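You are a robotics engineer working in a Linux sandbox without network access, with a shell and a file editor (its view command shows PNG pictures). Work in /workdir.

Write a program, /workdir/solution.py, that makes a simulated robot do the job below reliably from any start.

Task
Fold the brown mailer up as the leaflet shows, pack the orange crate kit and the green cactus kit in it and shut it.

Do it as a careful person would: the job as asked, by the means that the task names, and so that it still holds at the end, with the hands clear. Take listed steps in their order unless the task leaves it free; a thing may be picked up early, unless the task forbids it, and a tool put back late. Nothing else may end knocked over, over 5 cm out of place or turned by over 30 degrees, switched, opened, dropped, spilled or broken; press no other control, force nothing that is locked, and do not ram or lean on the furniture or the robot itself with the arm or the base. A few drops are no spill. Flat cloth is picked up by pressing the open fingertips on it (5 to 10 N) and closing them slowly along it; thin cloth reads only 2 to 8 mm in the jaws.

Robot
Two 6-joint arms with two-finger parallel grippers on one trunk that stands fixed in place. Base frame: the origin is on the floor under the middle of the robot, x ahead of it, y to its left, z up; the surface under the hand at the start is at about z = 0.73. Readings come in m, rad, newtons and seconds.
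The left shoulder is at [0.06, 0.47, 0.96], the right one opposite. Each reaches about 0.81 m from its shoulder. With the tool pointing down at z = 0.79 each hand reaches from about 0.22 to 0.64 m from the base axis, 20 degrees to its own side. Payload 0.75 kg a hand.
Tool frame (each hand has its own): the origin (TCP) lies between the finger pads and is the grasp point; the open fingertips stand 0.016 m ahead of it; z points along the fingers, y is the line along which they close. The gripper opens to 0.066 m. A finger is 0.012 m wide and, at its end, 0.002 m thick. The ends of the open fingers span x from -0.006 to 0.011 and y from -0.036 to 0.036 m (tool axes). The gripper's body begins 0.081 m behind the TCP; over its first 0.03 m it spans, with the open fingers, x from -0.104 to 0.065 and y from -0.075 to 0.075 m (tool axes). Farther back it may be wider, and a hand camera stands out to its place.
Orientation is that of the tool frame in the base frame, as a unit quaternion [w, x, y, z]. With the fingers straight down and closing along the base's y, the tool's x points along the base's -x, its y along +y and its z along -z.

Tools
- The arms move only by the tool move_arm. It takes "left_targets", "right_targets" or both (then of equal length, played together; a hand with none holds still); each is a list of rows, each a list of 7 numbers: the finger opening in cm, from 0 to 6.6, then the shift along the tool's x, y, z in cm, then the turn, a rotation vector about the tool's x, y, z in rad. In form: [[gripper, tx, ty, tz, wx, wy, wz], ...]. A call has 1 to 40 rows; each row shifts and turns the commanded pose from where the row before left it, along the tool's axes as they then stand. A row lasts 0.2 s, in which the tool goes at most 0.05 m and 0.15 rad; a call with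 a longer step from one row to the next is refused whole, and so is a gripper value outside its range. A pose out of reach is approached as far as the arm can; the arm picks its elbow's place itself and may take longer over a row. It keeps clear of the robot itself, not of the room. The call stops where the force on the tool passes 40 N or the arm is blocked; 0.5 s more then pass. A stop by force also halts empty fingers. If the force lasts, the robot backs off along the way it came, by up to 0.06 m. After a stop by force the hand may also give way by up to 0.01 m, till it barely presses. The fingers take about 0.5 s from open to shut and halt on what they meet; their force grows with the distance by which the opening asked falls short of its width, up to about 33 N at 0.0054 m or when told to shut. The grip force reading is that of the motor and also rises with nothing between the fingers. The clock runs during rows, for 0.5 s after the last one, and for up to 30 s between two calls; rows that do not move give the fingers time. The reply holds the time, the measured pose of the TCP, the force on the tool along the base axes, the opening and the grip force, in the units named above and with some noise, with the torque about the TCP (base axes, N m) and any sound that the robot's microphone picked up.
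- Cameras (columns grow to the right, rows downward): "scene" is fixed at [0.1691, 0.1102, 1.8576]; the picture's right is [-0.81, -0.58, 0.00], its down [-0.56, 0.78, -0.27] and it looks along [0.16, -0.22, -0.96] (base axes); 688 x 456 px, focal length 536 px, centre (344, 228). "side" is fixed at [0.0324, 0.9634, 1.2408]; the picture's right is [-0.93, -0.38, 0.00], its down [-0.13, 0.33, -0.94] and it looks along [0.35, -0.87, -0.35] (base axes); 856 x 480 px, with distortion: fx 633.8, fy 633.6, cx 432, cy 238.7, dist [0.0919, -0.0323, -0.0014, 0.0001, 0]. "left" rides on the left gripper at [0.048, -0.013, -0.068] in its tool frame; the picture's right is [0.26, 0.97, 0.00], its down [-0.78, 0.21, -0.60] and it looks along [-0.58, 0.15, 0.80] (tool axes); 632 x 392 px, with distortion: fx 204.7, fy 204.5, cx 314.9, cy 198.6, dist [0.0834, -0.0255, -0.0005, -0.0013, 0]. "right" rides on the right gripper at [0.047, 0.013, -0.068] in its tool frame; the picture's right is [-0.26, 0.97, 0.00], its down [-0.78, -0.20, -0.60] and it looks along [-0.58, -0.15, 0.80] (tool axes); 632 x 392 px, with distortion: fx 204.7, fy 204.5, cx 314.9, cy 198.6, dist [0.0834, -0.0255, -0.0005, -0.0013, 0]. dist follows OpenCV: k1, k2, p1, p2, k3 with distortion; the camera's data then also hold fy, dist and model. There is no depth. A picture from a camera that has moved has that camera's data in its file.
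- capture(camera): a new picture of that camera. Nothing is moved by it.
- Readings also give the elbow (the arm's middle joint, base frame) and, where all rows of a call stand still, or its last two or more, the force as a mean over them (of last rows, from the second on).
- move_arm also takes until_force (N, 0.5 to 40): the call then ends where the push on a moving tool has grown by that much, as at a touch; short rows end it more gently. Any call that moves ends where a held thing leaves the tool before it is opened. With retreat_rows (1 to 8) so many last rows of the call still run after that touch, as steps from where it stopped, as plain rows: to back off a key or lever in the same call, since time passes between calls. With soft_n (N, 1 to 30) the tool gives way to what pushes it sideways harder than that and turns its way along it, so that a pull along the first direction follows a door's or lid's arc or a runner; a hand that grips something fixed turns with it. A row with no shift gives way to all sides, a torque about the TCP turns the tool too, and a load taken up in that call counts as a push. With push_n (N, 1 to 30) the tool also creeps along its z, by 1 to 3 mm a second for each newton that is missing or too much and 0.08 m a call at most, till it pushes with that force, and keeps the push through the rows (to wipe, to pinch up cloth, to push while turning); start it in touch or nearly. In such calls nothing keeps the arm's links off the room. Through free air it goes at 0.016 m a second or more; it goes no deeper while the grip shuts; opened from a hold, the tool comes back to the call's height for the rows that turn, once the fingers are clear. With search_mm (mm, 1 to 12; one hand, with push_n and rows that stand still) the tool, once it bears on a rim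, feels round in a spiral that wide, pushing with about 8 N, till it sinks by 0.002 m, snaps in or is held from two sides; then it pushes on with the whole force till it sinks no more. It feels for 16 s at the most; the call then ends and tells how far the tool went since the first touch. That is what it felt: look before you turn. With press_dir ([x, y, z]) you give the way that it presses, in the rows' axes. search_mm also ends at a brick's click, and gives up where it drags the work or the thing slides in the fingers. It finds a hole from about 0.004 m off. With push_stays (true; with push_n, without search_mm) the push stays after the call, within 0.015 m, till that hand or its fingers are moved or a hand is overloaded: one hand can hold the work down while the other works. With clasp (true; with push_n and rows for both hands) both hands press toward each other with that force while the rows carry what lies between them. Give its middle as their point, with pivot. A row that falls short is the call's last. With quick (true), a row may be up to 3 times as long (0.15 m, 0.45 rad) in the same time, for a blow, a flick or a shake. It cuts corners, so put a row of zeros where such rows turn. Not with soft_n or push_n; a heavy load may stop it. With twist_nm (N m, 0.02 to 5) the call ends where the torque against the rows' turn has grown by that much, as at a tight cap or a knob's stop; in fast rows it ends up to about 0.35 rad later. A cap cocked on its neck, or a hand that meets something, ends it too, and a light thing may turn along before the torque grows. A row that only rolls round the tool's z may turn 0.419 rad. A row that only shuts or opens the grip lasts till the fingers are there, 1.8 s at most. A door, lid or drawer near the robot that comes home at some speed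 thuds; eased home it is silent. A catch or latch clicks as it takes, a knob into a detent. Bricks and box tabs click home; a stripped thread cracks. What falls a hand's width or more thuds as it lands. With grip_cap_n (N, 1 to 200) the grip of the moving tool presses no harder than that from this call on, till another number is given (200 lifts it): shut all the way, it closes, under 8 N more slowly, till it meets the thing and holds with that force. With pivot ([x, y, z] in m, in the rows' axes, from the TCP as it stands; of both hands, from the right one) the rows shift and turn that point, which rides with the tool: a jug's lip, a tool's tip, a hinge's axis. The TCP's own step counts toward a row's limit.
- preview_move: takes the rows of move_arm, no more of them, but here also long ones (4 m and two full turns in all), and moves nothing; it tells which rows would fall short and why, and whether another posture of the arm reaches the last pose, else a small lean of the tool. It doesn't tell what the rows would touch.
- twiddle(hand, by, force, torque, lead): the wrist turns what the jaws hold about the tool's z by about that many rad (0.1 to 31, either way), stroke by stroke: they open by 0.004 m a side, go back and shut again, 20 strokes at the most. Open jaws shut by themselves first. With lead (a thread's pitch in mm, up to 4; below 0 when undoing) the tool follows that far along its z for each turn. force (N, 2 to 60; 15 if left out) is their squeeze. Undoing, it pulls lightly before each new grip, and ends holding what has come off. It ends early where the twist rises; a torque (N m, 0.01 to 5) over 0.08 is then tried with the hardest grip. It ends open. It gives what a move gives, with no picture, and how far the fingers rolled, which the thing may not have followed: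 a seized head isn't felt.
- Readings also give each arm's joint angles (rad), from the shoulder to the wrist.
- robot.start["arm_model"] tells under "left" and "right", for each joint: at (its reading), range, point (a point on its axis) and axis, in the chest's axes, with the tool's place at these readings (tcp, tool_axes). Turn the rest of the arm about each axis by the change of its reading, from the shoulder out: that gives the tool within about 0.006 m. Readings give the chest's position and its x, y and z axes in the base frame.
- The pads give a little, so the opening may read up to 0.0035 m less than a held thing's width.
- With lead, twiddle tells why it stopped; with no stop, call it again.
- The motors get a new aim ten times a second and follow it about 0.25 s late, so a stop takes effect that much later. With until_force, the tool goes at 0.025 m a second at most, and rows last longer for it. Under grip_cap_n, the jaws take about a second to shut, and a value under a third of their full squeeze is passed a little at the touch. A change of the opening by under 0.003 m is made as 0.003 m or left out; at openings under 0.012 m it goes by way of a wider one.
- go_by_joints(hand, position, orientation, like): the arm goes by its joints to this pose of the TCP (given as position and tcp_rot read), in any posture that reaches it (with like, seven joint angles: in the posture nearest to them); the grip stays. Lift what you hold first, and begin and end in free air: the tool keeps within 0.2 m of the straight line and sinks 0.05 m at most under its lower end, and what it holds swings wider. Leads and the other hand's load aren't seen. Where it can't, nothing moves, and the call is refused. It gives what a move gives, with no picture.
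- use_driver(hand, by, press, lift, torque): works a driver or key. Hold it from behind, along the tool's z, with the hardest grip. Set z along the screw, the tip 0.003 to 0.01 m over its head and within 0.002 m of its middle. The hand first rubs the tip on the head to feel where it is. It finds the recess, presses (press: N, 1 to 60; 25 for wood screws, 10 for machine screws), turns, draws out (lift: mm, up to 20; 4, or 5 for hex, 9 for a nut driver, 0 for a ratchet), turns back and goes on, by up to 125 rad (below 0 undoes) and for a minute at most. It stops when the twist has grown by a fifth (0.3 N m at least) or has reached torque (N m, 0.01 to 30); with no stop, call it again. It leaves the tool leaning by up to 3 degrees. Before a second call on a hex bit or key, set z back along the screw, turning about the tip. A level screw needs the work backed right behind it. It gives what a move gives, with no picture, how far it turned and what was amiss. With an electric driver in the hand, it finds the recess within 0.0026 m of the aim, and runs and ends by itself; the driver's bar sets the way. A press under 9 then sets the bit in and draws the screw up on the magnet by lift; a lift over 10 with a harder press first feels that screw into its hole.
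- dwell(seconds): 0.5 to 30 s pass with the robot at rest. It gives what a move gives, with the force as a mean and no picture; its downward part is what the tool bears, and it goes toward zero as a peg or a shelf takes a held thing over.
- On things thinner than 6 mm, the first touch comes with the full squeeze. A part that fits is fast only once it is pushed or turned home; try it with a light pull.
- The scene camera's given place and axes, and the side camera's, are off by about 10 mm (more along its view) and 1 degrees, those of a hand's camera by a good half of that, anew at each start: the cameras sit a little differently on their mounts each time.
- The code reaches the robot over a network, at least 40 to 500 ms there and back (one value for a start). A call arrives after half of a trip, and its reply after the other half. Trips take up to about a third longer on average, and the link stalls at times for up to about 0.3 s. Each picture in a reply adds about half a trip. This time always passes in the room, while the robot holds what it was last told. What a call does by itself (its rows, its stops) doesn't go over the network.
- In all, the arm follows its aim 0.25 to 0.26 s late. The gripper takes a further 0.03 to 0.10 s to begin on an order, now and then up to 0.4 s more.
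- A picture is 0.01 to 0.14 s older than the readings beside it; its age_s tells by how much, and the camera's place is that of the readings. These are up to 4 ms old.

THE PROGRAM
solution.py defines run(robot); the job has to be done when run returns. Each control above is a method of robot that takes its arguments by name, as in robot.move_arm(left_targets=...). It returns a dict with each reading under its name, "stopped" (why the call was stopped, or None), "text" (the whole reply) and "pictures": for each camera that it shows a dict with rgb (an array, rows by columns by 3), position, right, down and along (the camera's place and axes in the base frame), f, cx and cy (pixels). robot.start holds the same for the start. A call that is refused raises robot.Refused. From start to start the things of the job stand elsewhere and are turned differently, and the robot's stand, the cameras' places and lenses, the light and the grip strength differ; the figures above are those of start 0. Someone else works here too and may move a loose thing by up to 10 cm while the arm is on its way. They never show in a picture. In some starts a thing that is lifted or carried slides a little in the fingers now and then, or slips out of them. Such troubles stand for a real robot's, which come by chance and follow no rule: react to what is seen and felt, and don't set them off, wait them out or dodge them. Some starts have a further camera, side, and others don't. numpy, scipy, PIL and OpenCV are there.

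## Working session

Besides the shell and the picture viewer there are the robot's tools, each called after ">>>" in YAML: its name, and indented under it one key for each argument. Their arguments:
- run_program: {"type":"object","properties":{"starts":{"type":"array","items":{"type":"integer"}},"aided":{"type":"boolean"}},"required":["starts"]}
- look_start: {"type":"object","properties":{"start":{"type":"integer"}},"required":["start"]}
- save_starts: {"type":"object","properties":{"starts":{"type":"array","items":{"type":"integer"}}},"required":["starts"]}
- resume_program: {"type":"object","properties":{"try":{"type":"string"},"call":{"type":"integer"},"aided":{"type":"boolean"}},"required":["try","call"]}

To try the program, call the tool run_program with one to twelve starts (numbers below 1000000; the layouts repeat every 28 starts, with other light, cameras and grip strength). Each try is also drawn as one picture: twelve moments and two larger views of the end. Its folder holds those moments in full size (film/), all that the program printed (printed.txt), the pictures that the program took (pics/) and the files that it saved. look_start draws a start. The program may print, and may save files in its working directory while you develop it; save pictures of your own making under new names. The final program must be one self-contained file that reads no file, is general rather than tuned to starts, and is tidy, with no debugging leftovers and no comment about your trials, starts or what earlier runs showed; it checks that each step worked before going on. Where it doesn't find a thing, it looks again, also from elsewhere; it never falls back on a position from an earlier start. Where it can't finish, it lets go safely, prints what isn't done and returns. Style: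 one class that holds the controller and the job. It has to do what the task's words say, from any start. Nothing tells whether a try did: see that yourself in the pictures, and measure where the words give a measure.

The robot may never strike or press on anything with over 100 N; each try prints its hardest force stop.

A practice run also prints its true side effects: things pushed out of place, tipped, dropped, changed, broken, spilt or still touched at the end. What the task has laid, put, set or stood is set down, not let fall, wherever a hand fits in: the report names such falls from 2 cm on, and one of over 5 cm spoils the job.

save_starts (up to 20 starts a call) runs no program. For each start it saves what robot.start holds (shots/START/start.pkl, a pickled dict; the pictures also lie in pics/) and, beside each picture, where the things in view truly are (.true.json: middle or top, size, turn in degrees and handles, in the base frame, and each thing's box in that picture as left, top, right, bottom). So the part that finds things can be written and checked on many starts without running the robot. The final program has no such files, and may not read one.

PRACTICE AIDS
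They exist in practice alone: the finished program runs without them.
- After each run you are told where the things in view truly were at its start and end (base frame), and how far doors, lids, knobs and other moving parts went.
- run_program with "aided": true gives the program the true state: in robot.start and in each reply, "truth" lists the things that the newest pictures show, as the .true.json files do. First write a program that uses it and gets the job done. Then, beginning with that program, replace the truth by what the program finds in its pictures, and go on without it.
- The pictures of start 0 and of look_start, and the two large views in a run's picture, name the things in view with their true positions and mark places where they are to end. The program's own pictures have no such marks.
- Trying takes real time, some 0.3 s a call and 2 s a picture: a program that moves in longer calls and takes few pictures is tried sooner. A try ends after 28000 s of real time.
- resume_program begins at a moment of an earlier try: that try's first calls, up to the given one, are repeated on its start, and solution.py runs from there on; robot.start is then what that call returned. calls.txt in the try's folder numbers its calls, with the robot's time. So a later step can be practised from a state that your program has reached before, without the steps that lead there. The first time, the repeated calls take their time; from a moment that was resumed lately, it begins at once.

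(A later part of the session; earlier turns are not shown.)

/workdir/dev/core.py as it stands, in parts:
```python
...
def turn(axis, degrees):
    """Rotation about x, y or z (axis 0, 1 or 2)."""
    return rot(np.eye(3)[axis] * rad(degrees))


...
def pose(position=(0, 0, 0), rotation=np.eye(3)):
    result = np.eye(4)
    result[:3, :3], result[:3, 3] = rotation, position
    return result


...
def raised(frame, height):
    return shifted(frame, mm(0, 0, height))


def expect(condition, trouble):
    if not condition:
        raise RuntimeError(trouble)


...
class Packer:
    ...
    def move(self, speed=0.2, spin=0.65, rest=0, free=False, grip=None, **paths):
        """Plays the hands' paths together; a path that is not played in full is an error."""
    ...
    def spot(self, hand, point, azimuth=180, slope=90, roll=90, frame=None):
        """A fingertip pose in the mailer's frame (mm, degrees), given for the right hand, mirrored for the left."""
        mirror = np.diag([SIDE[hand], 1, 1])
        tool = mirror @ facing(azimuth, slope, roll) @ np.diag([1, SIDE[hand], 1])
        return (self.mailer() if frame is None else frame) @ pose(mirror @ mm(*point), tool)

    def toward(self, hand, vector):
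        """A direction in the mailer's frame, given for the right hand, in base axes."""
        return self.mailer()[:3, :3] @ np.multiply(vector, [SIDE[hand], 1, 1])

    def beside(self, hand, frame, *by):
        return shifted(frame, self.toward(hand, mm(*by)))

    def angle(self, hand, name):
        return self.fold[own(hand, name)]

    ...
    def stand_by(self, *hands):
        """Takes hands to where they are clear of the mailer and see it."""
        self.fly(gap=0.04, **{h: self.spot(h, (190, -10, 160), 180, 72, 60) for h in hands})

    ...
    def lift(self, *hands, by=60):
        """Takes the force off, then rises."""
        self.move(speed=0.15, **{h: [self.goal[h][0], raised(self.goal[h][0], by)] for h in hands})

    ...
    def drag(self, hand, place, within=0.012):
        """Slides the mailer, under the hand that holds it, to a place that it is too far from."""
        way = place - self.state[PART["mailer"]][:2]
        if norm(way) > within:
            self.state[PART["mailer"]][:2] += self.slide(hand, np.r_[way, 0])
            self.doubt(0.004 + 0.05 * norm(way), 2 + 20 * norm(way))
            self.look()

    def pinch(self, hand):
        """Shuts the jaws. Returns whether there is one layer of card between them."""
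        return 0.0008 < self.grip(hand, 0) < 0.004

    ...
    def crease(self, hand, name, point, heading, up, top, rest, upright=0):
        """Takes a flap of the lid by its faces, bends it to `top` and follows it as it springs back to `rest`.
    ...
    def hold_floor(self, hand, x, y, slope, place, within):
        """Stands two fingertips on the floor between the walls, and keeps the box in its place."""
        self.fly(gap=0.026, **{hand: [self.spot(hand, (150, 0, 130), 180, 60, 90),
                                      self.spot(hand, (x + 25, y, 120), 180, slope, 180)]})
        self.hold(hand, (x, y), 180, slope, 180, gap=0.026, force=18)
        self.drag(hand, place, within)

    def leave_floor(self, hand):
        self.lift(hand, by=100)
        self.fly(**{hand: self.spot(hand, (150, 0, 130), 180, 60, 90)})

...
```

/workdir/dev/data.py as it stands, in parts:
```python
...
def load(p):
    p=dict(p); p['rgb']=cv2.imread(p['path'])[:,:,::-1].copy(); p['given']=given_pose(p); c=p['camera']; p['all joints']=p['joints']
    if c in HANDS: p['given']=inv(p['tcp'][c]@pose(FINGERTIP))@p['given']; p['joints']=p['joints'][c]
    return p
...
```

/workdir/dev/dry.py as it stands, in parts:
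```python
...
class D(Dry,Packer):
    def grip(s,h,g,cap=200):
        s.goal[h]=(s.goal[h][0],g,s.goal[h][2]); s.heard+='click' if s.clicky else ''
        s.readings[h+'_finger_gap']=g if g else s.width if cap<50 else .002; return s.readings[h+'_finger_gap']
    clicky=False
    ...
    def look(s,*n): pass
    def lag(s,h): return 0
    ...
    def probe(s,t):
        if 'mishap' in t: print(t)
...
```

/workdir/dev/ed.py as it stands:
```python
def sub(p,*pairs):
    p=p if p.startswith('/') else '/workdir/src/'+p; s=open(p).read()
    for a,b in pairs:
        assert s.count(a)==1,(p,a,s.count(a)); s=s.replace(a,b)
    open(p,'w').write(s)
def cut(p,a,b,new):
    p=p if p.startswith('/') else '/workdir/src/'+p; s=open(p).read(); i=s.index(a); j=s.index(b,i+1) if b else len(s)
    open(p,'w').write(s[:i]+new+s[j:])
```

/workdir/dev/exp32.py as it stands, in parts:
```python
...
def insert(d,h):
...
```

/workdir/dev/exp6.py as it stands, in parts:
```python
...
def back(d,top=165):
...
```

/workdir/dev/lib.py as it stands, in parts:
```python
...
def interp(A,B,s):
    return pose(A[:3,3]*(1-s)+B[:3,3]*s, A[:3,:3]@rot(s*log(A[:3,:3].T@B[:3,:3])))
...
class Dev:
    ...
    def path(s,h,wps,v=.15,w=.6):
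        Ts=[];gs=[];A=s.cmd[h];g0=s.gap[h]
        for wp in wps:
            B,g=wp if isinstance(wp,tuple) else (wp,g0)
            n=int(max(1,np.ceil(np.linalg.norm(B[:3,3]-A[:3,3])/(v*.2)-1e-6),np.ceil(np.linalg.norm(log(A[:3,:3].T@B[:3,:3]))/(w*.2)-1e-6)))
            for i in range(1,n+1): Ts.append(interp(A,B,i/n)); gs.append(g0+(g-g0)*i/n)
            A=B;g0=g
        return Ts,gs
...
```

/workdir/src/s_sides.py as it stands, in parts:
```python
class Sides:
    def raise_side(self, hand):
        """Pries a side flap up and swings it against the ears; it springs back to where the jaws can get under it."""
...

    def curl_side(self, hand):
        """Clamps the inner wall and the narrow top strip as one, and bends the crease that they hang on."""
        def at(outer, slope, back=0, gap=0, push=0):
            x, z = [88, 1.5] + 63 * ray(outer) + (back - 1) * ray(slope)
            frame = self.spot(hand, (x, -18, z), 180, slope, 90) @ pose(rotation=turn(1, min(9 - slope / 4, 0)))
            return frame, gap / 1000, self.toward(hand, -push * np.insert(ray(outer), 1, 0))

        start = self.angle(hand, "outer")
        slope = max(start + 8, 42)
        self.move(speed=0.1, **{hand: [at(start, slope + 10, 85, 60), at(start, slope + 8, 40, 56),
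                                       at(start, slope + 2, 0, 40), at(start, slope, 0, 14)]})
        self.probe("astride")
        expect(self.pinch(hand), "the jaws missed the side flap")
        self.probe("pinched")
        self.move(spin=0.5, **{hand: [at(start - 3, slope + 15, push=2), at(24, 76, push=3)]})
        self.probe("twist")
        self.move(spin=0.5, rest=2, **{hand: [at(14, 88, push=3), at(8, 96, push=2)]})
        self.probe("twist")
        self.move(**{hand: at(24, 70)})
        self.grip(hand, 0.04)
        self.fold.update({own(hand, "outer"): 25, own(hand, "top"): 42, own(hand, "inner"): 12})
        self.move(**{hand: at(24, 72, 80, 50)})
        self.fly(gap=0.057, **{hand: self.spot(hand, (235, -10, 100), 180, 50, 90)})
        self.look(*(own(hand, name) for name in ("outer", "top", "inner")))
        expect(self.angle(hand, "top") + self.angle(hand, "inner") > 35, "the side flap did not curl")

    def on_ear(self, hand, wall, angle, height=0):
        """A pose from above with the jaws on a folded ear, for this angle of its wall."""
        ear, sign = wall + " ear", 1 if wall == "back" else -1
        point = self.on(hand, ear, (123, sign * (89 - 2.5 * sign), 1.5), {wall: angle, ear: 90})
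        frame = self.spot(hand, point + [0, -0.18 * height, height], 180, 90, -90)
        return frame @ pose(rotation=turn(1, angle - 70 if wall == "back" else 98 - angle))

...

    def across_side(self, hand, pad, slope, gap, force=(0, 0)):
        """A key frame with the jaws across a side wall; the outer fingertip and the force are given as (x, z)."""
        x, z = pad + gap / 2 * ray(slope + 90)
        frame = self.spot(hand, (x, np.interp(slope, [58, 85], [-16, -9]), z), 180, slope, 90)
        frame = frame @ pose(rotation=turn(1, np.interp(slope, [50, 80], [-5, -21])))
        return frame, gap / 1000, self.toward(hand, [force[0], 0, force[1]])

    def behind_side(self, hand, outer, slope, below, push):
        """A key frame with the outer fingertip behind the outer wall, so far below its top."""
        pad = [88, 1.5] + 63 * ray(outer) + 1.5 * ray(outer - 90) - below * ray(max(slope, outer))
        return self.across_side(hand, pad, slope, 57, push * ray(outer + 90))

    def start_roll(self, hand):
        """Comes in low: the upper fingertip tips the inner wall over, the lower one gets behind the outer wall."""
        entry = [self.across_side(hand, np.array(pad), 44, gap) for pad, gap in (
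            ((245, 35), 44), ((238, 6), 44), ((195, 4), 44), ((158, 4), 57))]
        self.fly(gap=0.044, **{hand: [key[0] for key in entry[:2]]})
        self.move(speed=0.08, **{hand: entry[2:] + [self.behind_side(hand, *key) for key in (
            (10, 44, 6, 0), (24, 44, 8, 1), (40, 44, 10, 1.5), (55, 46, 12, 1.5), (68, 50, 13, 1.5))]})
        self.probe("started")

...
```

```bash
cd /workdir && python3 - <<'E'
import sys; sys.path.insert(0,'dev')
from ed import *
cut('s_sides.py','    def on_ear(','    def across_side(','''    def draw_upright(self, hand, wall):
        """Pinches a wall's folded ear from above and draws the wall upright by it."""
        ear, sign = wall + " ear", 1 if wall == "back" else -1

        def at(angle, height=0):
            point = self.on(hand, ear, (123, sign * (89 - 2.5 * sign), 1.5), {wall: angle, ear: 90})
            frame = self.spot(hand, point + [0, -0.18 * height, height], 180, 90, -90)
            return frame @ pose(rotation=turn(1, angle - 70 if wall == "back" else 98 - angle))

        self.fly(gap=0.056, **{hand: at(self.fold[wall], 45)})
        self.look(wall)
        start = self.fold[wall]
        self.move(speed=0.12, **{hand: [self.beside(hand, at(start), 3, 0, 0), (at(start), 0.012)]})
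        expect(self.pinch(hand), f"the jaws missed the {ear}")
        self.move(speed=0.04, spin=0.3, rest=1,
                  **{hand: [(at(a), 0, [0, 0, -2 * n]) for n, a in enumerate(np.linspace(start, 96, 4))]})
        self.move(speed=0.02, spin=0.2, **{hand: at(91)})
        self.grip(hand, 0.038)
        self.move(speed=0.1, **{hand: at(88, 45)})
        self.fold[wall] = 88

''')
cut('s_sides.py','    def start_roll(',None,'''    def astride_side(self, hand, height, slope, gap, down=2.0, inward=0.0):
        return self.across_side(hand, np.array([89.5, height]), slope, gap, (-inward, -down))

    def roll_over(self, hand):
        """Comes in low: the upper fingertip tips the inner wall over the ears, the lower one stands the outer wall up."""
        entry = [self.across_side(hand, np.array(pad), 44, gap) for pad, gap in (
            ((245, 35), 44), ((238, 6), 44), ((195, 4), 44), ((158, 4), 57))]
        self.fly(gap=0.044, **{hand: [key[0] for key in entry[:2]]})
        self.move(speed=0.08, **{hand: entry[2:] + [self.behind_side(hand, *key) for key in (
            (10, 44, 6, 0), (24, 44, 8, 1), (40, 44, 10, 1.5), (55, 46, 12, 1.5), (70, 50, 13, 1.5), (82, 54, 14, 2),
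            (91, 57, 16, 2.5))]})
        self.probe("up")
        self.fold.update({own(hand, "outer"): 90, own(hand, "top"): 81, own(hand, "inner"): 98,
                          own(hand, "back ear"): 90, own(hand, "front ear"): 90})
        for keys in (((43, 64, 50, 1.5, 1), (38, 70, 44, 2, 1), (33, 76, 36, 2, 1)),
                     ((30, 82, 27, 2, 1), (28, 87, 20), (28, 90, 15))):
            self.move(speed=0.04, **{hand: [self.astride_side(hand, *key) for key in keys]})
            self.probe("in")
            expect(self.lag(hand) < 0.018, "the side wall does not roll")

    def squeeze_side(self, hand, force):
        """Squeezes the rolled wall and lets it go: its tabs pass over their slots and back. Returns whether they clicked."""
        frame = self.astride_side(hand, 28, 90, 10)[0]
        self.move(**{hand: (frame, 0.015, [0, 0, -3])})
        expect(0.005 < self.grip(hand, 0) < 0.021, "the side wall is not between the jaws")
        self.move(rest=1, **{hand: (frame, 0, [0, 0, -force])})
        self.probe("shut")
        self.move(**{hand: frame})
        self.grip(hand, 0.025)
        self.probe("opened")
        return "click" in self.heard

    def tamp(self, hand):
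        """Presses on a rolled wall from above, harder and harder, until its tabs drop in."""
        rim = self.spot(hand, (84.5, -7, 67), 180, 86, 90) @ pose(rotation=turn(1, -21))
        self.grip(hand, 0)
        self.fly(**{hand: raised(rim, 14)})
        for force in (4, 8, 14, 20):
            self.move(speed=0.04, rest=2, **{hand: [rim, (rim, 0, [0, 0, -force])]})
            self.probe(f"tamp {force}")
            if "click" in self.heard:
                break
        self.lift(hand, by=30)

    def fold_side(self, hand):
        """Stands the outer wall up, rolls the inner wall over the ears and presses its tabs into the floor."""
        holder, self.heard = OTHER[hand], ""
        self.raise_side(hand)
        self.curl_side(hand)
        self.roll_over(hand)
        if not self.squeeze_side(hand, 3):
            if not self.latched:
                self.move(grip=6, rest=6, **{hand: (self.goal[hand][0], 0, [0, 0, -6])})
                self.lift(holder, by=100)
                self.fly(gap=0.04, **{holder: [self.spot(holder, (70, -40, 140), 180, 85, 150),
                                               self.spot(holder, (90, -40, 140), 180, 90, 0)]})
                for wall in ("back", "front"):
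                    self.draw_upright(holder, wall)
                    self.probe("drawn")
                self.fly(**{holder: self.spot(holder, (120, -40, 140), 180, 90, 0)})
                self.hold_floor(holder, 15, -14, 68, SIDES_AT, 1)
            self.squeeze_side(hand, 8)
        self.move(speed=0.1, **{hand: raised(self.goal[hand][0], 58)})
        if "click" not in self.heard:
            self.tamp(hand)
        if "click" in self.heard:
            self.latched.add(hand)
        self.fly(**{hand: self.spot(hand, (150, -25, 130), 180, 80, 80)})
        if len(self.latched) == 2:
            self.drag(holder, PACKING_AT)
        self.leave_floor(holder)
        self.stand_by(*HANDS)
        self.look(*(own(hand, name) for name in ("outer", "top", "inner")), "back", "front")
        return hand in self.latched
''')
E
sed -i 's/return s.readings\[h+._finger_gap.\]$/&/; s/s.width if cap<50 else .002;/s.width if cap<50 else .009 if traceback.extract_stack()[-2].name=="squeeze_side" else .002;/' dev/dry.py
dev/DRY 21 5 12 2>&1 | grep -A30 "== 21: 10" | grep -v "HANDS [12][0-9]"
```

```text
== 21: 10 fold the left ears 38s
130 fold_side:1274>roll_over:1233 r 14 r.cam/ri=7
152 hold_floor:1096>hold:701 l 6 HANDS 9 cmd 11 l.rail/lid=1 l.rail/lw=2
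161 leave_floor:1100>lift:705 l 7 l.rail/lid=1 l.rail/lw=2
== 21: 11 fold the right side wall 102s
166 hold_floor:1096>hold:698 r 2 r.rail/lid=7 r.rail/rw=7
167 hold_floor:1096>hold:701 r 6 r.rail/lid=1 r.rail/rw=2
170 raise_side:1153>pry:753 lr 3 r.rail/lid=1 r.rail/rw=2
171 raise_side:1153>pry:754 lr 7 r.rail/lid=1 r.rail/rw=2
172 raise_side:1153>pry:755 lr 3 r.rail/lid=1 r.rail/rw=2
179 fold_side:1273>curl_side:1182 l 5 l.d405/lw=6
180 fold_side:1273>curl_side:1184 l 4 l.d405/lw=7
184 fold_side:1274>roll_over:1233 l 14 l.cam/li=7
```

>>> resume_program:
  try: "085_start133"
  call: 270
  aided: true

```text
start 133: the program ran to its end; ended at 503 s after 42 calls; force stops 0; side effects: mailer is still touched; mailer right side is still touched; mailer right inner is still touched; picture: runs/090_start133/film.png
truly, at the start (base frame, m): brown mailer middle [0.297, -0.045, 0.731], turned -93.0 degrees; orange crate kit middle [0.491, 0.193, 0.738], turned -96.0 degrees; brown mailer inside top [0.301, -0.046, 0.733], turned -93.0 degrees; green cactus kit middle [0.346, 0.296, 0.739], turned -103.0 degrees; brown mailer left inner wall middle [0.308, 0.143, 0.731], turned to 0.0 degrees (shut 90.0, open 0.0); brown mailer left wall top middle [0.306, 0.109, 0.731], turned to 0.0 degrees (shut 90.0, open 0.0); brown mailer left outer wall middle [0.304, 0.074, 0.731], turned to -0.0 degrees (shut 90.0, open 0.0); pink-potted cactus middle [0.43, 0.365, 0.753], turned -81.0 degrees; brown mailer left back ear middle [0.39, 0.059, 0.731], turned to 0.0 degrees (shut 90.0, open 0.0); blue-potted cactus middle [0.49, 0.365, 0.745], turned -63.0 degrees; brown mailer left lid wing middle [0.477, 0.044, 0.731], turned to 0.0 degrees (shut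 90.0, open 0.0); brown mailer left front ear middle [0.217, 0.07, 0.731], turned to -0.0 degrees (shut 90.0, open 0.0); red-potted cactus middle [0.43, 0.425, 0.745], turned -90.0 degrees; brown mailer front wall middle [0.209, -0.04, 0.731], turned to 0.0 degrees (shut 90.0, open 0.0); white-potted cactus middle [0.55, 0.365, 0.749], turned -45.0 degrees; brown mailer right outer wall middle [0.29, -0.165, 0.731], turned to -0.0 degrees (shut 90.0, open 0.0)
truly, at the end (base frame, m): brown mailer middle [0.385, -0.025, 0.731], turned -98.0 degrees; orange crate kit middle [0.345, 0.414, 0.738], turned 45.0 degrees; brown mailer inside top [0.389, -0.025, 0.733], turned -98.0 degrees; green cactus kit middle [0.346, 0.296, 0.739], turned -103.0 degrees; brown mailer right wall top middle [0.374, -0.099, 0.796], turned to 48.1 degrees (shut 90.0, open 0.0); brown mailer right inner wall middle [0.379, -0.068, 0.787], turned to 52.2 degrees (shut 90.0, open 0.0); brown mailer right outer wall middle [0.373, -0.107, 0.763], turned to 99.0 degrees (shut 90.0, open 0.0); brown mailer right front ear middle [0.329, -0.089, 0.767], turned to 122.5 degrees (shut 90.0, open 0.0); brown mailer front wall middle [0.319, -0.015, 0.761], turned to 72.0 degrees (shut 90.0, open 0.0); brown mailer right back ear middle [0.422, -0.106, 0.769], turned to 113.9 degrees (shut 90.0, open 0.0); brown mailer left front ear middle [0.356, 0.071, 0.768], turned to 77.2 degrees (shut 90.0, open 0.0); brown mailer back wall middle [0.454, -0.035, 0.76], turned to 64.8 degrees (shut 90.0, open 0.0); brown mailer left back ear middle [0.445, 0.057, 0.769], turned to 78.7 degrees (shut 90.0, open 0.0); brown mailer left outer wall middle [0.402, 0.094, 0.732], turned to 0.6 degrees (shut 90.0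, open 0.0); brown mailer left wall top middle [0.407, 0.128, 0.732], turned to -0.1 degrees (shut 90.0, open 0.0); brown mailer right lid wing middle [0.483, -0.141, 0.835], turned to -3.0 degrees (shut 90.0, open 0.0)
truly, parts that move: brown mailer left inner wall turns from 90 (shut) to 0 (open) degrees: 0 at the start, 0 to 0 on the way, -0 at the end; brown mailer left wall top turns from 90 (shut) to 0 (open) degrees: 0 at the start, -0.1 to 0 on the way, -0.1 at the end; brown mailer left outer wall turns from 90 (shut) to 0 (open) degrees: -0 at the start, -0 to 0.6 on the way, 0.6 at the end; brown mailer left back ear turns from 90 (shut) to 0 (open) degrees: 0 at the start, 0 to 79.2 on the way, 78.7 at the end; brown mailer left lid wing turns from 90 (shut) to 0 (open) degrees: 0 at the start, 0 to 0.3 on the way, 0.3 at the end; brown mailer left front ear turns from 90 (shut) to 0 (open) degrees: -0 at the start, -0 to 77.6 on the way, 77.2 at the end; brown mailer front wall turns from 90 (shut) to 0 (open) degrees: 0 at the start, 0 to 73.7 on the way, 72 at the end; brown mailer right outer wall turns from 90 (shut) to 0 (open) degrees: -0 at the start, -0 to 99 on the way, 99 at the end
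```

```bash
cd /workdir && dev/LG 90 133 'lfe|lbe|rw|L' | tail -5 | cut -c1-130; python3 - <<'E'
import pickle,numpy as np
log,pics=pickle.load(open('runs/090_start133/log.pkl','rb'))
for l in log[-3:]: print(np.round(l['right_ft_force'],0),np.round(l['left_ft_force'],0),np.round(l['right_position'],3))
E
```

```text
302   twist le-8,2,2 g25.5 re-1,5,2 g2.3 | 385,-25,-98 F=73 B=64 ro=7 rt=82 ri=9 rfe=75 rbe=79
309 look37 curl_side | 385,-25,-98 F=73 B=64 ro=22 rt=41 ri=12 rfe=75 rbe=79
311   up le-7,2,2 g25.5 re-4,-1,4 g57.4 | 385,-25,-98 F=74 B=64 ro=95 rt=59 ri=5 rfe=111 rbe=109
312   in le-8,3,2 g25.5 re-9,-1,17 g37.6 | 385,-25,-98 F=72 B=65 ro=99 rt=49 ri=51 rfe=123 rbe=114
GAVE UP the side wall does not roll
[-3. -2.  4.] [ 0.  2. 18.] [ 0.339 -0.257  0.762]
[ -6. -10.   6.] [ 1.  2. 17.] [ 0.362 -0.096  0.812]
[-16. -21.  27.] [ 2.  3. 17.] [ 0.36  -0.091  0.8  ]
```

```bash
cd /workdir && python3 - <<'E'
import sys; sys.path.insert(0,'dev')
from ed import *
cut('s_sides.py','    def draw_upright(','    def across_side(','''    def hold_upright(self, hand, wall, force):
        """Pinches a wall's folded ear from above, draws the wall upright by it and presses the ear on the floor."""
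        ear, sign = wall + " ear", 1 if wall == "back" else -1

        def at(angle, height=0):
            point = self.on(hand, ear, (123, sign * (89 - 2.5 * sign), 1.5), {wall: angle, ear: 90})
            frame = self.spot(hand, point + [0, -0.18 * height, height], 180, 90, -90)
            return frame @ pose(rotation=turn(1, angle - 70 if wall == "back" else 98 - angle))

        self.fly(gap=0.056, **{hand: at(self.fold[wall], 45)})
        self.look(wall)
        start = self.fold[wall]
        self.move(speed=0.12, **{hand: [self.beside(hand, at(start), 3, 0, 0), (at(start), 0.012)]})
        expect(self.pinch(hand), f"the jaws missed the {ear}")
        self.move(speed=0.04, spin=0.3, rest=1,
                  **{hand: [(at(a), 0, [0, 0, -force * n / 3]) for n, a in enumerate(np.linspace(start, 94, 4))]})
        self.fold[wall] = 91

    def leave_ear(self, hand):
        frame = self.goal[hand][0]
        self.move(**{hand: frame})
        self.grip(hand, 0.038)
        self.move(speed=0.1, **{hand: frame @ pose(mm(0, 0, -60))})

''')
sub('s_sides.py',("np.interp(slope, [58, 85], [-16, -9])","np.interp(slope, [46, 57, 85], [8, -16, -9])"))
cut('s_sides.py','    def fold_side(',None,'''    def fold_side(self, hand):
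        """Stands the outer wall up, rolls the inner wall over the ears and presses its tabs into the floor.

        The walls must stand upright for that: until a finished side holds them, the other hand does.
        """
        holder, first, self.heard = OTHER[hand], not self.latched, ""
        self.raise_side(hand)
        self.curl_side(hand)
        if first:
            self.lift(holder, by=100)
            self.fly(gap=0.04, **{holder: [self.spot(holder, (70, -40, 140), 180, 85, 150),
                                           self.spot(holder, (90, -40, 140), 180, 90, 0)]})
            self.hold_upright(holder, "back", 13)
        self.roll_over(hand)
        if not self.squeeze_side(hand, 3):
            if first:
                self.move(grip=6, rest=6, **{hand: (self.goal[hand][0], 0, [0, 0, -6])})
                self.leave_ear(holder)
                self.probe("left")
                self.hold_upright(holder, "front", 10)
                self.probe("drawn")
            self.squeeze_side(hand, 8)
        self.move(speed=0.1, **{hand: raised(self.goal[hand][0], 58)})
        if "click" not in self.heard:
            self.tamp(hand)
        if "click" in self.heard:
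            self.latched.add(hand)
        self.fly(**{hand: self.spot(hand, (150, -25, 130), 180, 80, 80)})
        if first:
            self.leave_ear(holder)
            self.fly(**{holder: self.spot(holder, (120, -40, 140), 180, 90, 0)})
        else:
            if hand in self.latched:
                self.drag(holder, PACKING_AT)
            self.leave_floor(holder)
        self.stand_by(*HANDS)
        self.look(*(own(hand, name) for name in ("outer", "top", "inner")), "back", "front")
        return hand in self.latched
''')
sub('s_sides.py',('''        self.move(speed=0.08, **{hand: entry[2:] + [self.behind_side(hand, *key) for key in (
            (10, 44, 6, 0), (24, 44, 8, 1), (40, 44, 10, 1.5), (55, 46, 12, 1.5), (70, 50, 13, 1.5), (82, 54, 14, 2),
            (91, 57, 16, 2.5))]})
''','''        self.move(speed=0.08, **{hand: entry[2:]})
        self.probe("entered")
        self.move(speed=0.08, **{hand: [self.behind_side(hand, *key) for key in (
            (10, 44, 6, 0), (24, 44, 8, 1), (40, 44, 10, 1.5))]})
        self.probe("40")
        self.move(speed=0.08, **{hand: [self.behind_side(hand, *key) for key in (
            (55, 46, 12, 1.5), (70, 50, 13, 1.5), (82, 54, 14, 2), (91, 57, 16, 2.5))]})
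'''))
E
dev/DRY 21 5 12 2>&1 | grep -A30 "== 21: 10" | grep -v "HANDS [12][0-9]\|rail/lid"
```

```text
== 21: 10 fold the left ears 38s
136 fold_side:1289>roll_over:1238 r 4 r.cam/ri=2
== 21: 11 fold the right side wall 90s
176 fold_side:1283>curl_side:1182 l 5 l.d405/lw=-0
177 fold_side:1283>curl_side:1184 l 4 l.d405/lw=0
182 fold_side:1289>roll_over:1238 l 4 l.cam/li=2
```

>>> resume_program:
  try: "085_start133"
  call: 270
  aided: true

```text
start 133: the program ran to its end; ended at 519 s after 50 calls; force stops 1, the hardest at 56 N; side effects: mailer left back ear is still touched; mailer right inner is still touched; picture: runs/091_start133/film.png
truly, at the start (base frame, m): brown mailer middle [0.297, -0.045, 0.731], turned -93.0 degrees; orange crate kit middle [0.491, 0.193, 0.738], turned -96.0 degrees; brown mailer inside top [0.301, -0.046, 0.733], turned -93.0 degrees; green cactus kit middle [0.346, 0.296, 0.739], turned -103.0 degrees; brown mailer left inner wall middle [0.308, 0.143, 0.731], turned to 0.0 degrees (shut 90.0, open 0.0); brown mailer left wall top middle [0.306, 0.109, 0.731], turned to 0.0 degrees (shut 90.0, open 0.0); brown mailer left outer wall middle [0.304, 0.074, 0.731], turned to -0.0 degrees (shut 90.0, open 0.0); pink-potted cactus middle [0.43, 0.365, 0.753], turned -81.0 degrees; brown mailer left back ear middle [0.39, 0.059, 0.731], turned to 0.0 degrees (shut 90.0, open 0.0); blue-potted cactus middle [0.49, 0.365, 0.745], turned -63.0 degrees; brown mailer left lid wing middle [0.477, 0.044, 0.731], turned to 0.0 degrees (shut 90.0, open 0.0); brown mailer left front ear middle [0.217, 0.07, 0.731], turned to -0.0 degrees (shut 90.0, open 0.0); red-potted cactus middle [0.43, 0.425, 0.745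], turned -90.0 degrees; brown mailer front wall middle [0.209, -0.04, 0.731], turned to 0.0 degrees (shut 90.0, open 0.0); white-potted cactus middle [0.55, 0.365, 0.749], turned -45.0 degrees; brown mailer right outer wall middle [0.29, -0.165, 0.731], turned to -0.0 degrees (shut 90.0, open 0.0)
truly, at the end (base frame, m): brown mailer middle [0.386, -0.022, 0.732], turned -96.0 degrees; orange crate kit middle [0.345, 0.414, 0.738], turned 45.0 degrees; brown mailer inside top [0.39, -0.022, 0.733], turned -96.0 degrees; green cactus kit middle [0.346, 0.296, 0.739], turned -103.0 degrees; brown mailer left back ear middle [0.425, 0.061, 0.761], turned to 87.6 degrees (shut 90.0, open 0.0); brown mailer right inner wall middle [0.371, -0.171, 0.77], turned to 25.6 degrees (shut 90.0, open 0.0); brown mailer right wall top middle [0.371, -0.174, 0.736], turned to 70.1 degrees (shut 90.0, open 0.0); brown mailer left front ear middle [0.353, 0.072, 0.768], turned to 77.1 degrees (shut 90.0, open 0.0); brown mailer left outer wall middle [0.398, 0.097, 0.732], turned to 0.3 degrees (shut 90.0, open 0.0); brown mailer right outer wall middle [0.374, -0.141, 0.732], turned to 1.3 degrees (shut 90.0, open 0.0); brown mailer left wall top middle [0.402, 0.132, 0.732], turned to -0.1 degrees (shut 90.0, open 0.0); brown mailer left lid wing middle [0.454, 0.072, 0.85], turned to 0.3 degrees (shut 90.0, open 0.0); brown mailer right back ear middle [0.408, -0.115, 0.761], turned to 77.2 degrees (shut 90.0, open 0.0); brown mailer back wall middle [0.441, -0.027, 0.763], turned to 92.3 degrees (shut 90.0, open 0.0); brown mailer right front ear middle [0.335, -0.109, 0.768], turned to 75.3 degrees (shut 90.0, open 0.0); brown mailer left inner wall middle [0.405, 0.166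, 0.732], turned to -0.1 degrees (shut 90.0, open 0.0)
truly, parts that move: brown mailer left inner wall turns from 90 (shut) to 0 (open) degrees: 0 at the start, -0.1 to 0 on the way, -0.1 at the end; brown mailer left wall top turns from 90 (shut) to 0 (open) degrees: 0 at the start, -0.1 to 0 on the way, -0.1 at the end; brown mailer left outer wall turns from 90 (shut) to 0 (open) degrees: -0 at the start, -0 to 0.5 on the way, 0.3 at the end; brown mailer left back ear turns from 90 (shut) to 0 (open) degrees: 0 at the start, 0 to 89.5 on the way, 87.6 at the end; brown mailer left lid wing turns from 90 (shut) to 0 (open) degrees: 0 at the start, 0 to 0.3 on the way, 0.3 at the end; brown mailer left front ear turns from 90 (shut) to 0 (open) degrees: -0 at the start, -0 to 77.6 on the way, 77.1 at the end; brown mailer front wall turns from 90 (shut) to 0 (open) degrees: 0 at the start, 0 to 73.3 on the way, 72.6 at the end; brown mailer right outer wall turns from 90 (shut) to 0 (open) degrees: -0 at the start, -0 to 73.7 on the way, 1.3 at the end
```

```bash
cd /workdir && dev/LG 91 133 'lfe|lbe|rw|L' | tail -6 | cut -c1-130; python3 - <<'E'
import pickle,numpy as np
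log,pics=pickle.load(open('runs/091_start133/log.pkl','rb'))
for l in log[-3:]: print(np.round(l['right_ft_force'],0),np.round(l['left_ft_force'],0),np.round(l['right_position'],3),l['stopped'])
E
grep -n "def jaw" -A3 dev/exp1[0-9].py dev/exp[0-9].py | cut -c1-250 | tail -8
```

```text
301   twist le-8,2,2 g25.5 re-1,4,3 g2.3 | 383,-22,-99 F=73 B=64 ro=25 rt=48 ri=7 rfe=75 rbe=79
302   twist le-8,2,2 g25.5 re-0,5,1 g2.3 | 383,-22,-99 F=73 B=64 ro=6 rt=85 ri=7 rfe=75 rbe=79
309 look37 curl_side | 383,-23,-99 F=73 B=64 ro=21 rt=43 ri=12 rfe=75 rbe=79
315 look38 hold_upright | 383,-24,-99 F=73 B=64 ro=21 rt=43 ri=12
   STOPPED roll_over:1236 stopped in row 6 (right hand): the force on the tool passed its limit at 56 N (the reading
GAVE UP stopped in row 6 (right hand): the force on the tool passed its limit at 56 N (the readings are from after the stop); the 
[-0.  0.  1.] [ 6. -7.  6.] [ 0.341 -0.269  0.842] None
[-5. -2.  4.] [ 6. -8.  8.] [ 0.357 -0.258  0.762] None
[ -9. -10.   6.] [ 0. -1.  1.] [ 0.374 -0.209  0.762] stopped in row 6 (right hand): the force on the tool passed its limit at 56 N (the readings are from after the stop); the commanded pose is now the measured one
dev/exp18.py-27-    m=np.add(B,g/2*e2(sl+90)); y=np.interp(sl,[58,85],[-16,-9])
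dev/exp18.py-28-    return d.spot(h,(m[0],y,m[1]),180,sl,90)@pose(rotation=turn(1,np.interp(sl,[50,80],[-5,-21]))),g/1000,d.toward(h,[F[0],0,F[1]])
dev/exp18.py-29-def roll(d,h):
--
dev/exp5.py:99:def jaws(d,h,outer,inner,y=0):
dev/exp5.py-100-    """tips at these (x,z)"""
dev/exp5.py-101-    v=np.subtract(inner,outer); sl=90-np.degrees(np.arctan2(v[1],-v[0])); m=np.add(inner,outer)/2
dev/exp5.py-102-    return d.spot(h,(m[0],y,m[1]),180,sl,90)@pose(rotation=turn(1,np.interp(sl,[55,80],[0,-15]))),norm(v)/1000
```

```bash
cd /workdir && python3 - <<'E'
import pickle,numpy as np
log,pics=pickle.load(open('runs/091_start133/log.pkl','rb'))
for l in log[-3:]: print(np.round(l['right_joint angles'],2),np.round(l['right_moment'],2),l['right_finger_gap'],l['clock'])
E
ls runs/091_start133/ runs/091_start133/film | head -30 | tr '\n' ' '; tail -3 runs/091_start133/calls.txt | cut -c1-300
```

```text
[ 0.28  0.16  0.    2.41  1.29  0.64 -0.66] [-0.05  0.   -0.08] 0.0574 515.5
[ 0.28  0.51  0.    2.4   1.9   0.7  -1.36] [-0.13  0.03  0.  ] 0.0441 517.0
[ 0.44  0.53  0.    2.29  2.02  0.6  -1.24] [ 0.07 -0.19 -0.12] 0.057 519.0
runs/091_start133/: calls.txt ck_11_440.2.pkl film film.png log.pkl log.txt p000_scene.png p001_left.png p002_right.png p003_scene.png p004_left.png p005_right.png p006_scene.png p007_left.png p008_right.png p009_scene.png p010_left.png p011_right.png p012_scene.png p013_left.png p014_right.png p015_scene.png p016_left.png p017_right.png pics printed.txt solution.py  runs/091_start133/film: 318 515.5 s move_arm
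319 517.0 s move_arm
320 519.0 s move_arm
```

```bash
cd /workdir && python3 -c "
import cv2
i=cv2.imread('runs/091_start133/film.png'); print(i.shape); h=i.shape[0]
cv2.imwrite('tmp/a.png',i[int(h*.6):])"
```

```text
(1000, 1280, 3)
```

View /workdir/tmp/a.png

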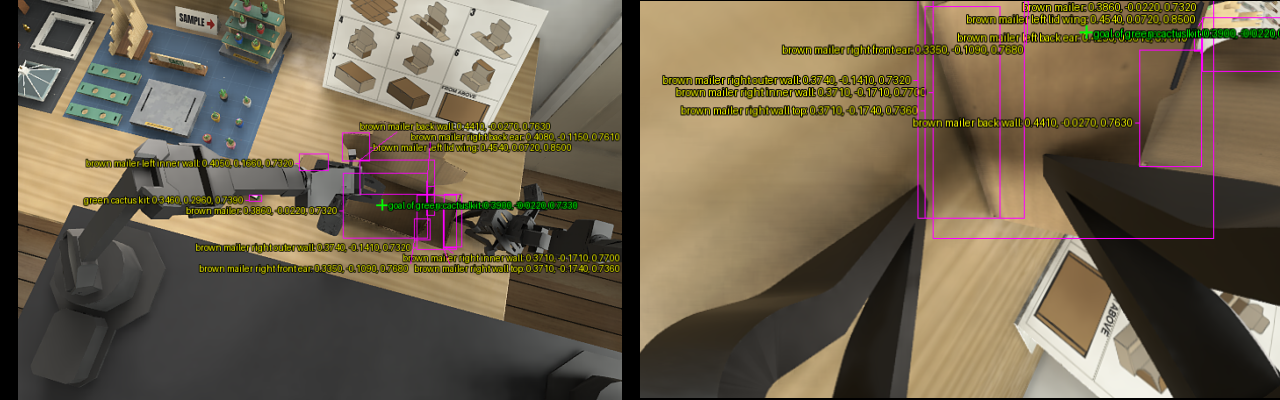

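```bash
cd /workdir
python3 - <<'E'
import sys; sys.path.insert(0,'dev')
from ed import *
sub('s_sides.py',('''    def curl_side(self, hand):
        """Clamps the inner wall and the narrow top strip as one, and bends the crease that they hang on."""
        def at(outer, slope, back=0, gap=0, push=0):
            x, z = [88, 1.5] + 63 * ray(outer) + (back - 1) * ray(slope)
            frame = self.spot(hand, (x, -18, z), 180, slope, 90) @ pose(rotation=turn(1, min(9 - slope / 4, 0)))
            return frame, gap / 1000, self.toward(hand, -push * np.insert(ray(outer), 1, 0))

        start = self.angle(hand, "outer")
''','''    def on_strip(self, hand, outer, slope, back=0, gap=0, push=0):
        """A key frame with the inner wall between the fingers and their tips at the outer wall's top crease."""
        x, z = [88, 1.5] + 63 * ray(outer) + (back - 1) * ray(slope)
        frame = self.spot(hand, (x, -18, z), 180, slope, 90) @ pose(rotation=turn(1, min(11 - 0.3 * slope, 0)))
        return frame, gap / 1000, self.toward(hand, -push * np.insert(ray(outer), 1, 0))

    def curl_side(self, hand):
        """Clamps the inner wall and the narrow top strip as one, and bends the crease that they hang on."""
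        def at(*key, **more):
            return self.on_strip(hand, *key, **more)

        start = self.angle(hand, "outer")
'''))
cut('s_sides.py','''        self.probe("astride")''','    def hold_upright(','''        expect(self.pinch(hand), "the jaws missed the side flap")
        self.move(spin=0.5, rest=2, **{hand: [at(start - 3, slope + 15, push=2), at(24, 76, push=3),
                                              at(14, 88, push=3), at(8, 96, push=2)]})
        self.probe("twist")
        self.move(speed=0.1, **{hand: [at(25, 86), at(42, 82)]})
        self.fold.update({own(hand, "outer"): 42, own(hand, "top"): 40, own(hand, "inner"): 0})

    def leave_strip(self, hand):
        self.move(**{hand: self.on_strip(hand, 34, 80)})
        self.grip(hand, 0.04)
        self.fold.update({own(hand, "outer"): 30, own(hand, "top"): 42, own(hand, "inner"): 12})
        self.move(speed=0.15, **{hand: self.on_strip(hand, 34, 80, 75, 50)})
        self.fly(gap=0.057, **{hand: [self.spot(hand, (225, -10, 115), 180, 60, 90), self.spot(hand, (215, 0, 70), 180, 47, 90)]})
        self.look(*(own(hand, name) for name in ("outer", "top", "inner")))
        expect(self.angle(hand, "top") + self.angle(hand, "inner") > 35, "the side flap did not curl")

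''')
cut('s_sides.py','''        entry = [self.across_side''','''        self.probe("up")''','''        entry = [self.across_side(hand, np.array(pad), 44, 57) for pad in ((220, 16), (160, 16))]
        self.fly(gap=0.057, **{hand: entry[0][0]})
        self.move(speed=0.08, **{hand: entry[1:] + [self.behind_side(hand, *key) for key in (
            (26, 44, 8, 1), (40, 44, 10, 1.5))]})
        self.probe("40")
        self.move(speed=0.08, **{hand: [self.behind_side(hand, *key) for key in (
            (55, 46, 12, 1.5), (70, 50, 13, 1.5), (82, 54, 14, 2), (91, 57, 16, 2.5))]})
''')
sub('s_sides.py',('''"back", 13)
''','''"back", 13)
        self.leave_strip(hand)
'''))
E
dev/DRY 21 5 12 2>&1 | grep -A30 "== 21: 10" | grep -v "HANDS [12][0-9]\|rail/lid"
```

```text
== 21: 10 fold the left ears 38s
== 21: 11 fold the right side wall 89s
174 fold_side:1285>curl_side:1182 l 12 l.d405/lw=5
175 fold_side:1285>curl_side:1185 l 3 l.d405/lw=7
198 fold_side:1313>leave_floor:1101 r 12 r.rail/tuck=7
```

>>> resume_program:
  try: "085_start133"
  call: 270
  aided: true

```text
start 133: the program ran to its end; ended at 531 s after 56 calls; force stops 0; side effects: mailer left back ear is still touched; mailer right side is still touched; mailer right inner is still touched; picture: runs/092_start133/film.png
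truly, at the start (base frame, m): brown mailer middle [0.297, -0.045, 0.731], turned -93.0 degrees; orange crate kit middle [0.491, 0.193, 0.738], turned -96.0 degrees; brown mailer inside top [0.301, -0.046, 0.733], turned -93.0 degrees; green cactus kit middle [0.346, 0.296, 0.739], turned -103.0 degrees; brown mailer left inner wall middle [0.308, 0.143, 0.731], turned to 0.0 degrees (shut 90.0, open 0.0); brown mailer left wall top middle [0.306, 0.109, 0.731], turned to 0.0 degrees (shut 90.0, open 0.0); brown mailer left outer wall middle [0.304, 0.074, 0.731], turned to -0.0 degrees (shut 90.0, open 0.0); pink-potted cactus middle [0.43, 0.365, 0.753], turned -81.0 degrees; brown mailer left back ear middle [0.39, 0.059, 0.731], turned to 0.0 degrees (shut 90.0, open 0.0); blue-potted cactus middle [0.49, 0.365, 0.745], turned -63.0 degrees; brown mailer left lid wing middle [0.477, 0.044, 0.731], turned to 0.0 degrees (shut 90.0, open 0.0); brown mailer left front ear middle [0.217, 0.07, 0.731], turned to -0.0 degrees (shut 90.0, open 0.0); red-potted cactus middle [0.43, 0.425, 0.745], turned -90.0 degrees; brown mailer front wall middle [0.209, -0.04, 0.731], turned to 0.0 degrees (shut 90.0, open 0.0); white-potted cactus middle [0.55, 0.365, 0.749], turned -45.0 degrees; brown mailer right outer wall middle [0.29, -0.165, 0.731], turned to -0.0 degrees (shut 90.0, open 0.0)
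truly, at the end (base frame, m): brown mailer middle [0.379, -0.016, 0.731], turned -103.0 degrees; orange crate kit middle [0.345, 0.414, 0.738], turned 45.0 degrees; brown mailer inside top [0.383, -0.016, 0.733], turned -103.0 degrees; green cactus kit middle [0.346, 0.296, 0.739], turned -103.0 degrees; brown mailer right wall top middle [0.361, -0.1, 0.797], turned to 40.0 degrees (shut 90.0, open 0.0); brown mailer right inner wall middle [0.364, -0.084, 0.772], turned to 113.5 degrees (shut 90.0, open 0.0); brown mailer right outer wall middle [0.36, -0.102, 0.763], turned to 89.7 degrees (shut 90.0, open 0.0); brown mailer left back ear middle [0.427, 0.059, 0.761], turned to 94.6 degrees (shut 90.0, open 0.0); brown mailer right back ear middle [0.391, -0.105, 0.761], turned to 89.5 degrees (shut 90.0, open 0.0); brown mailer right front ear middle [0.321, -0.09, 0.767], turned to 89.4 degrees (shut 90.0, open 0.0); brown mailer left front ear middle [0.358, 0.082, 0.767], turned to 77.1 degrees (shut 90.0, open 0.0); brown mailer left outer wall middle [0.405, 0.102, 0.732], turned to 0.5 degrees (shut 90.0, open 0.0); brown mailer left wall top middle [0.413, 0.136, 0.732], turned to 0.1 degrees (shut 90.0, open 0.0); brown mailer left lid wing middle [0.46, 0.069, 0.849], turned to 0.2 degrees (shut 90.0, open 0.0); brown mailer right lid wing middle [0.419, -0.127, 0.849], turned to -4.9 degrees (shut 90.0, open 0.0); brown mailer back wall middle [0.434, -0.028, 0.763], turned to 91.5 degrees (shut 90.0, open 0.0)
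truly, parts that move: brown mailer left inner wall turns from 90 (shut) to 0 (open) degrees: 0 at the start, 0 to 0 on the way, 0 at the end; brown mailer left wall top turns from 90 (shut) to 0 (open) degrees: 0 at the start, -0.1 to 0.1 on the way, 0.1 at the end; brown mailer left outer wall turns from 90 (shut) to 0 (open) degrees: -0 at the start, -0 to 1.4 on the way, 0.5 at the end; brown mailer left back ear turns from 90 (shut) to 0 (open) degrees: 0 at the start, 0 to 95 on the way, 94.6 at the end; brown mailer left lid wing turns from 90 (shut) to 0 (open) degrees: 0 at the start, 0 to 0.3 on the way, 0.2 at the end; brown mailer left front ear turns from 90 (shut) to 0 (open) degrees: -0 at the start, -0 to 77.6 on the way, 77.1 at the end; brown mailer front wall turns from 90 (shut) to 0 (open) degrees: 0 at the start, 0 to 73.3 on the way, 72.6 at the end; brown mailer right outer wall turns from 90 (shut) to 0 (open) degrees: -0 at the start, -0 to 89.7 on the way, 89.7 at the end
```

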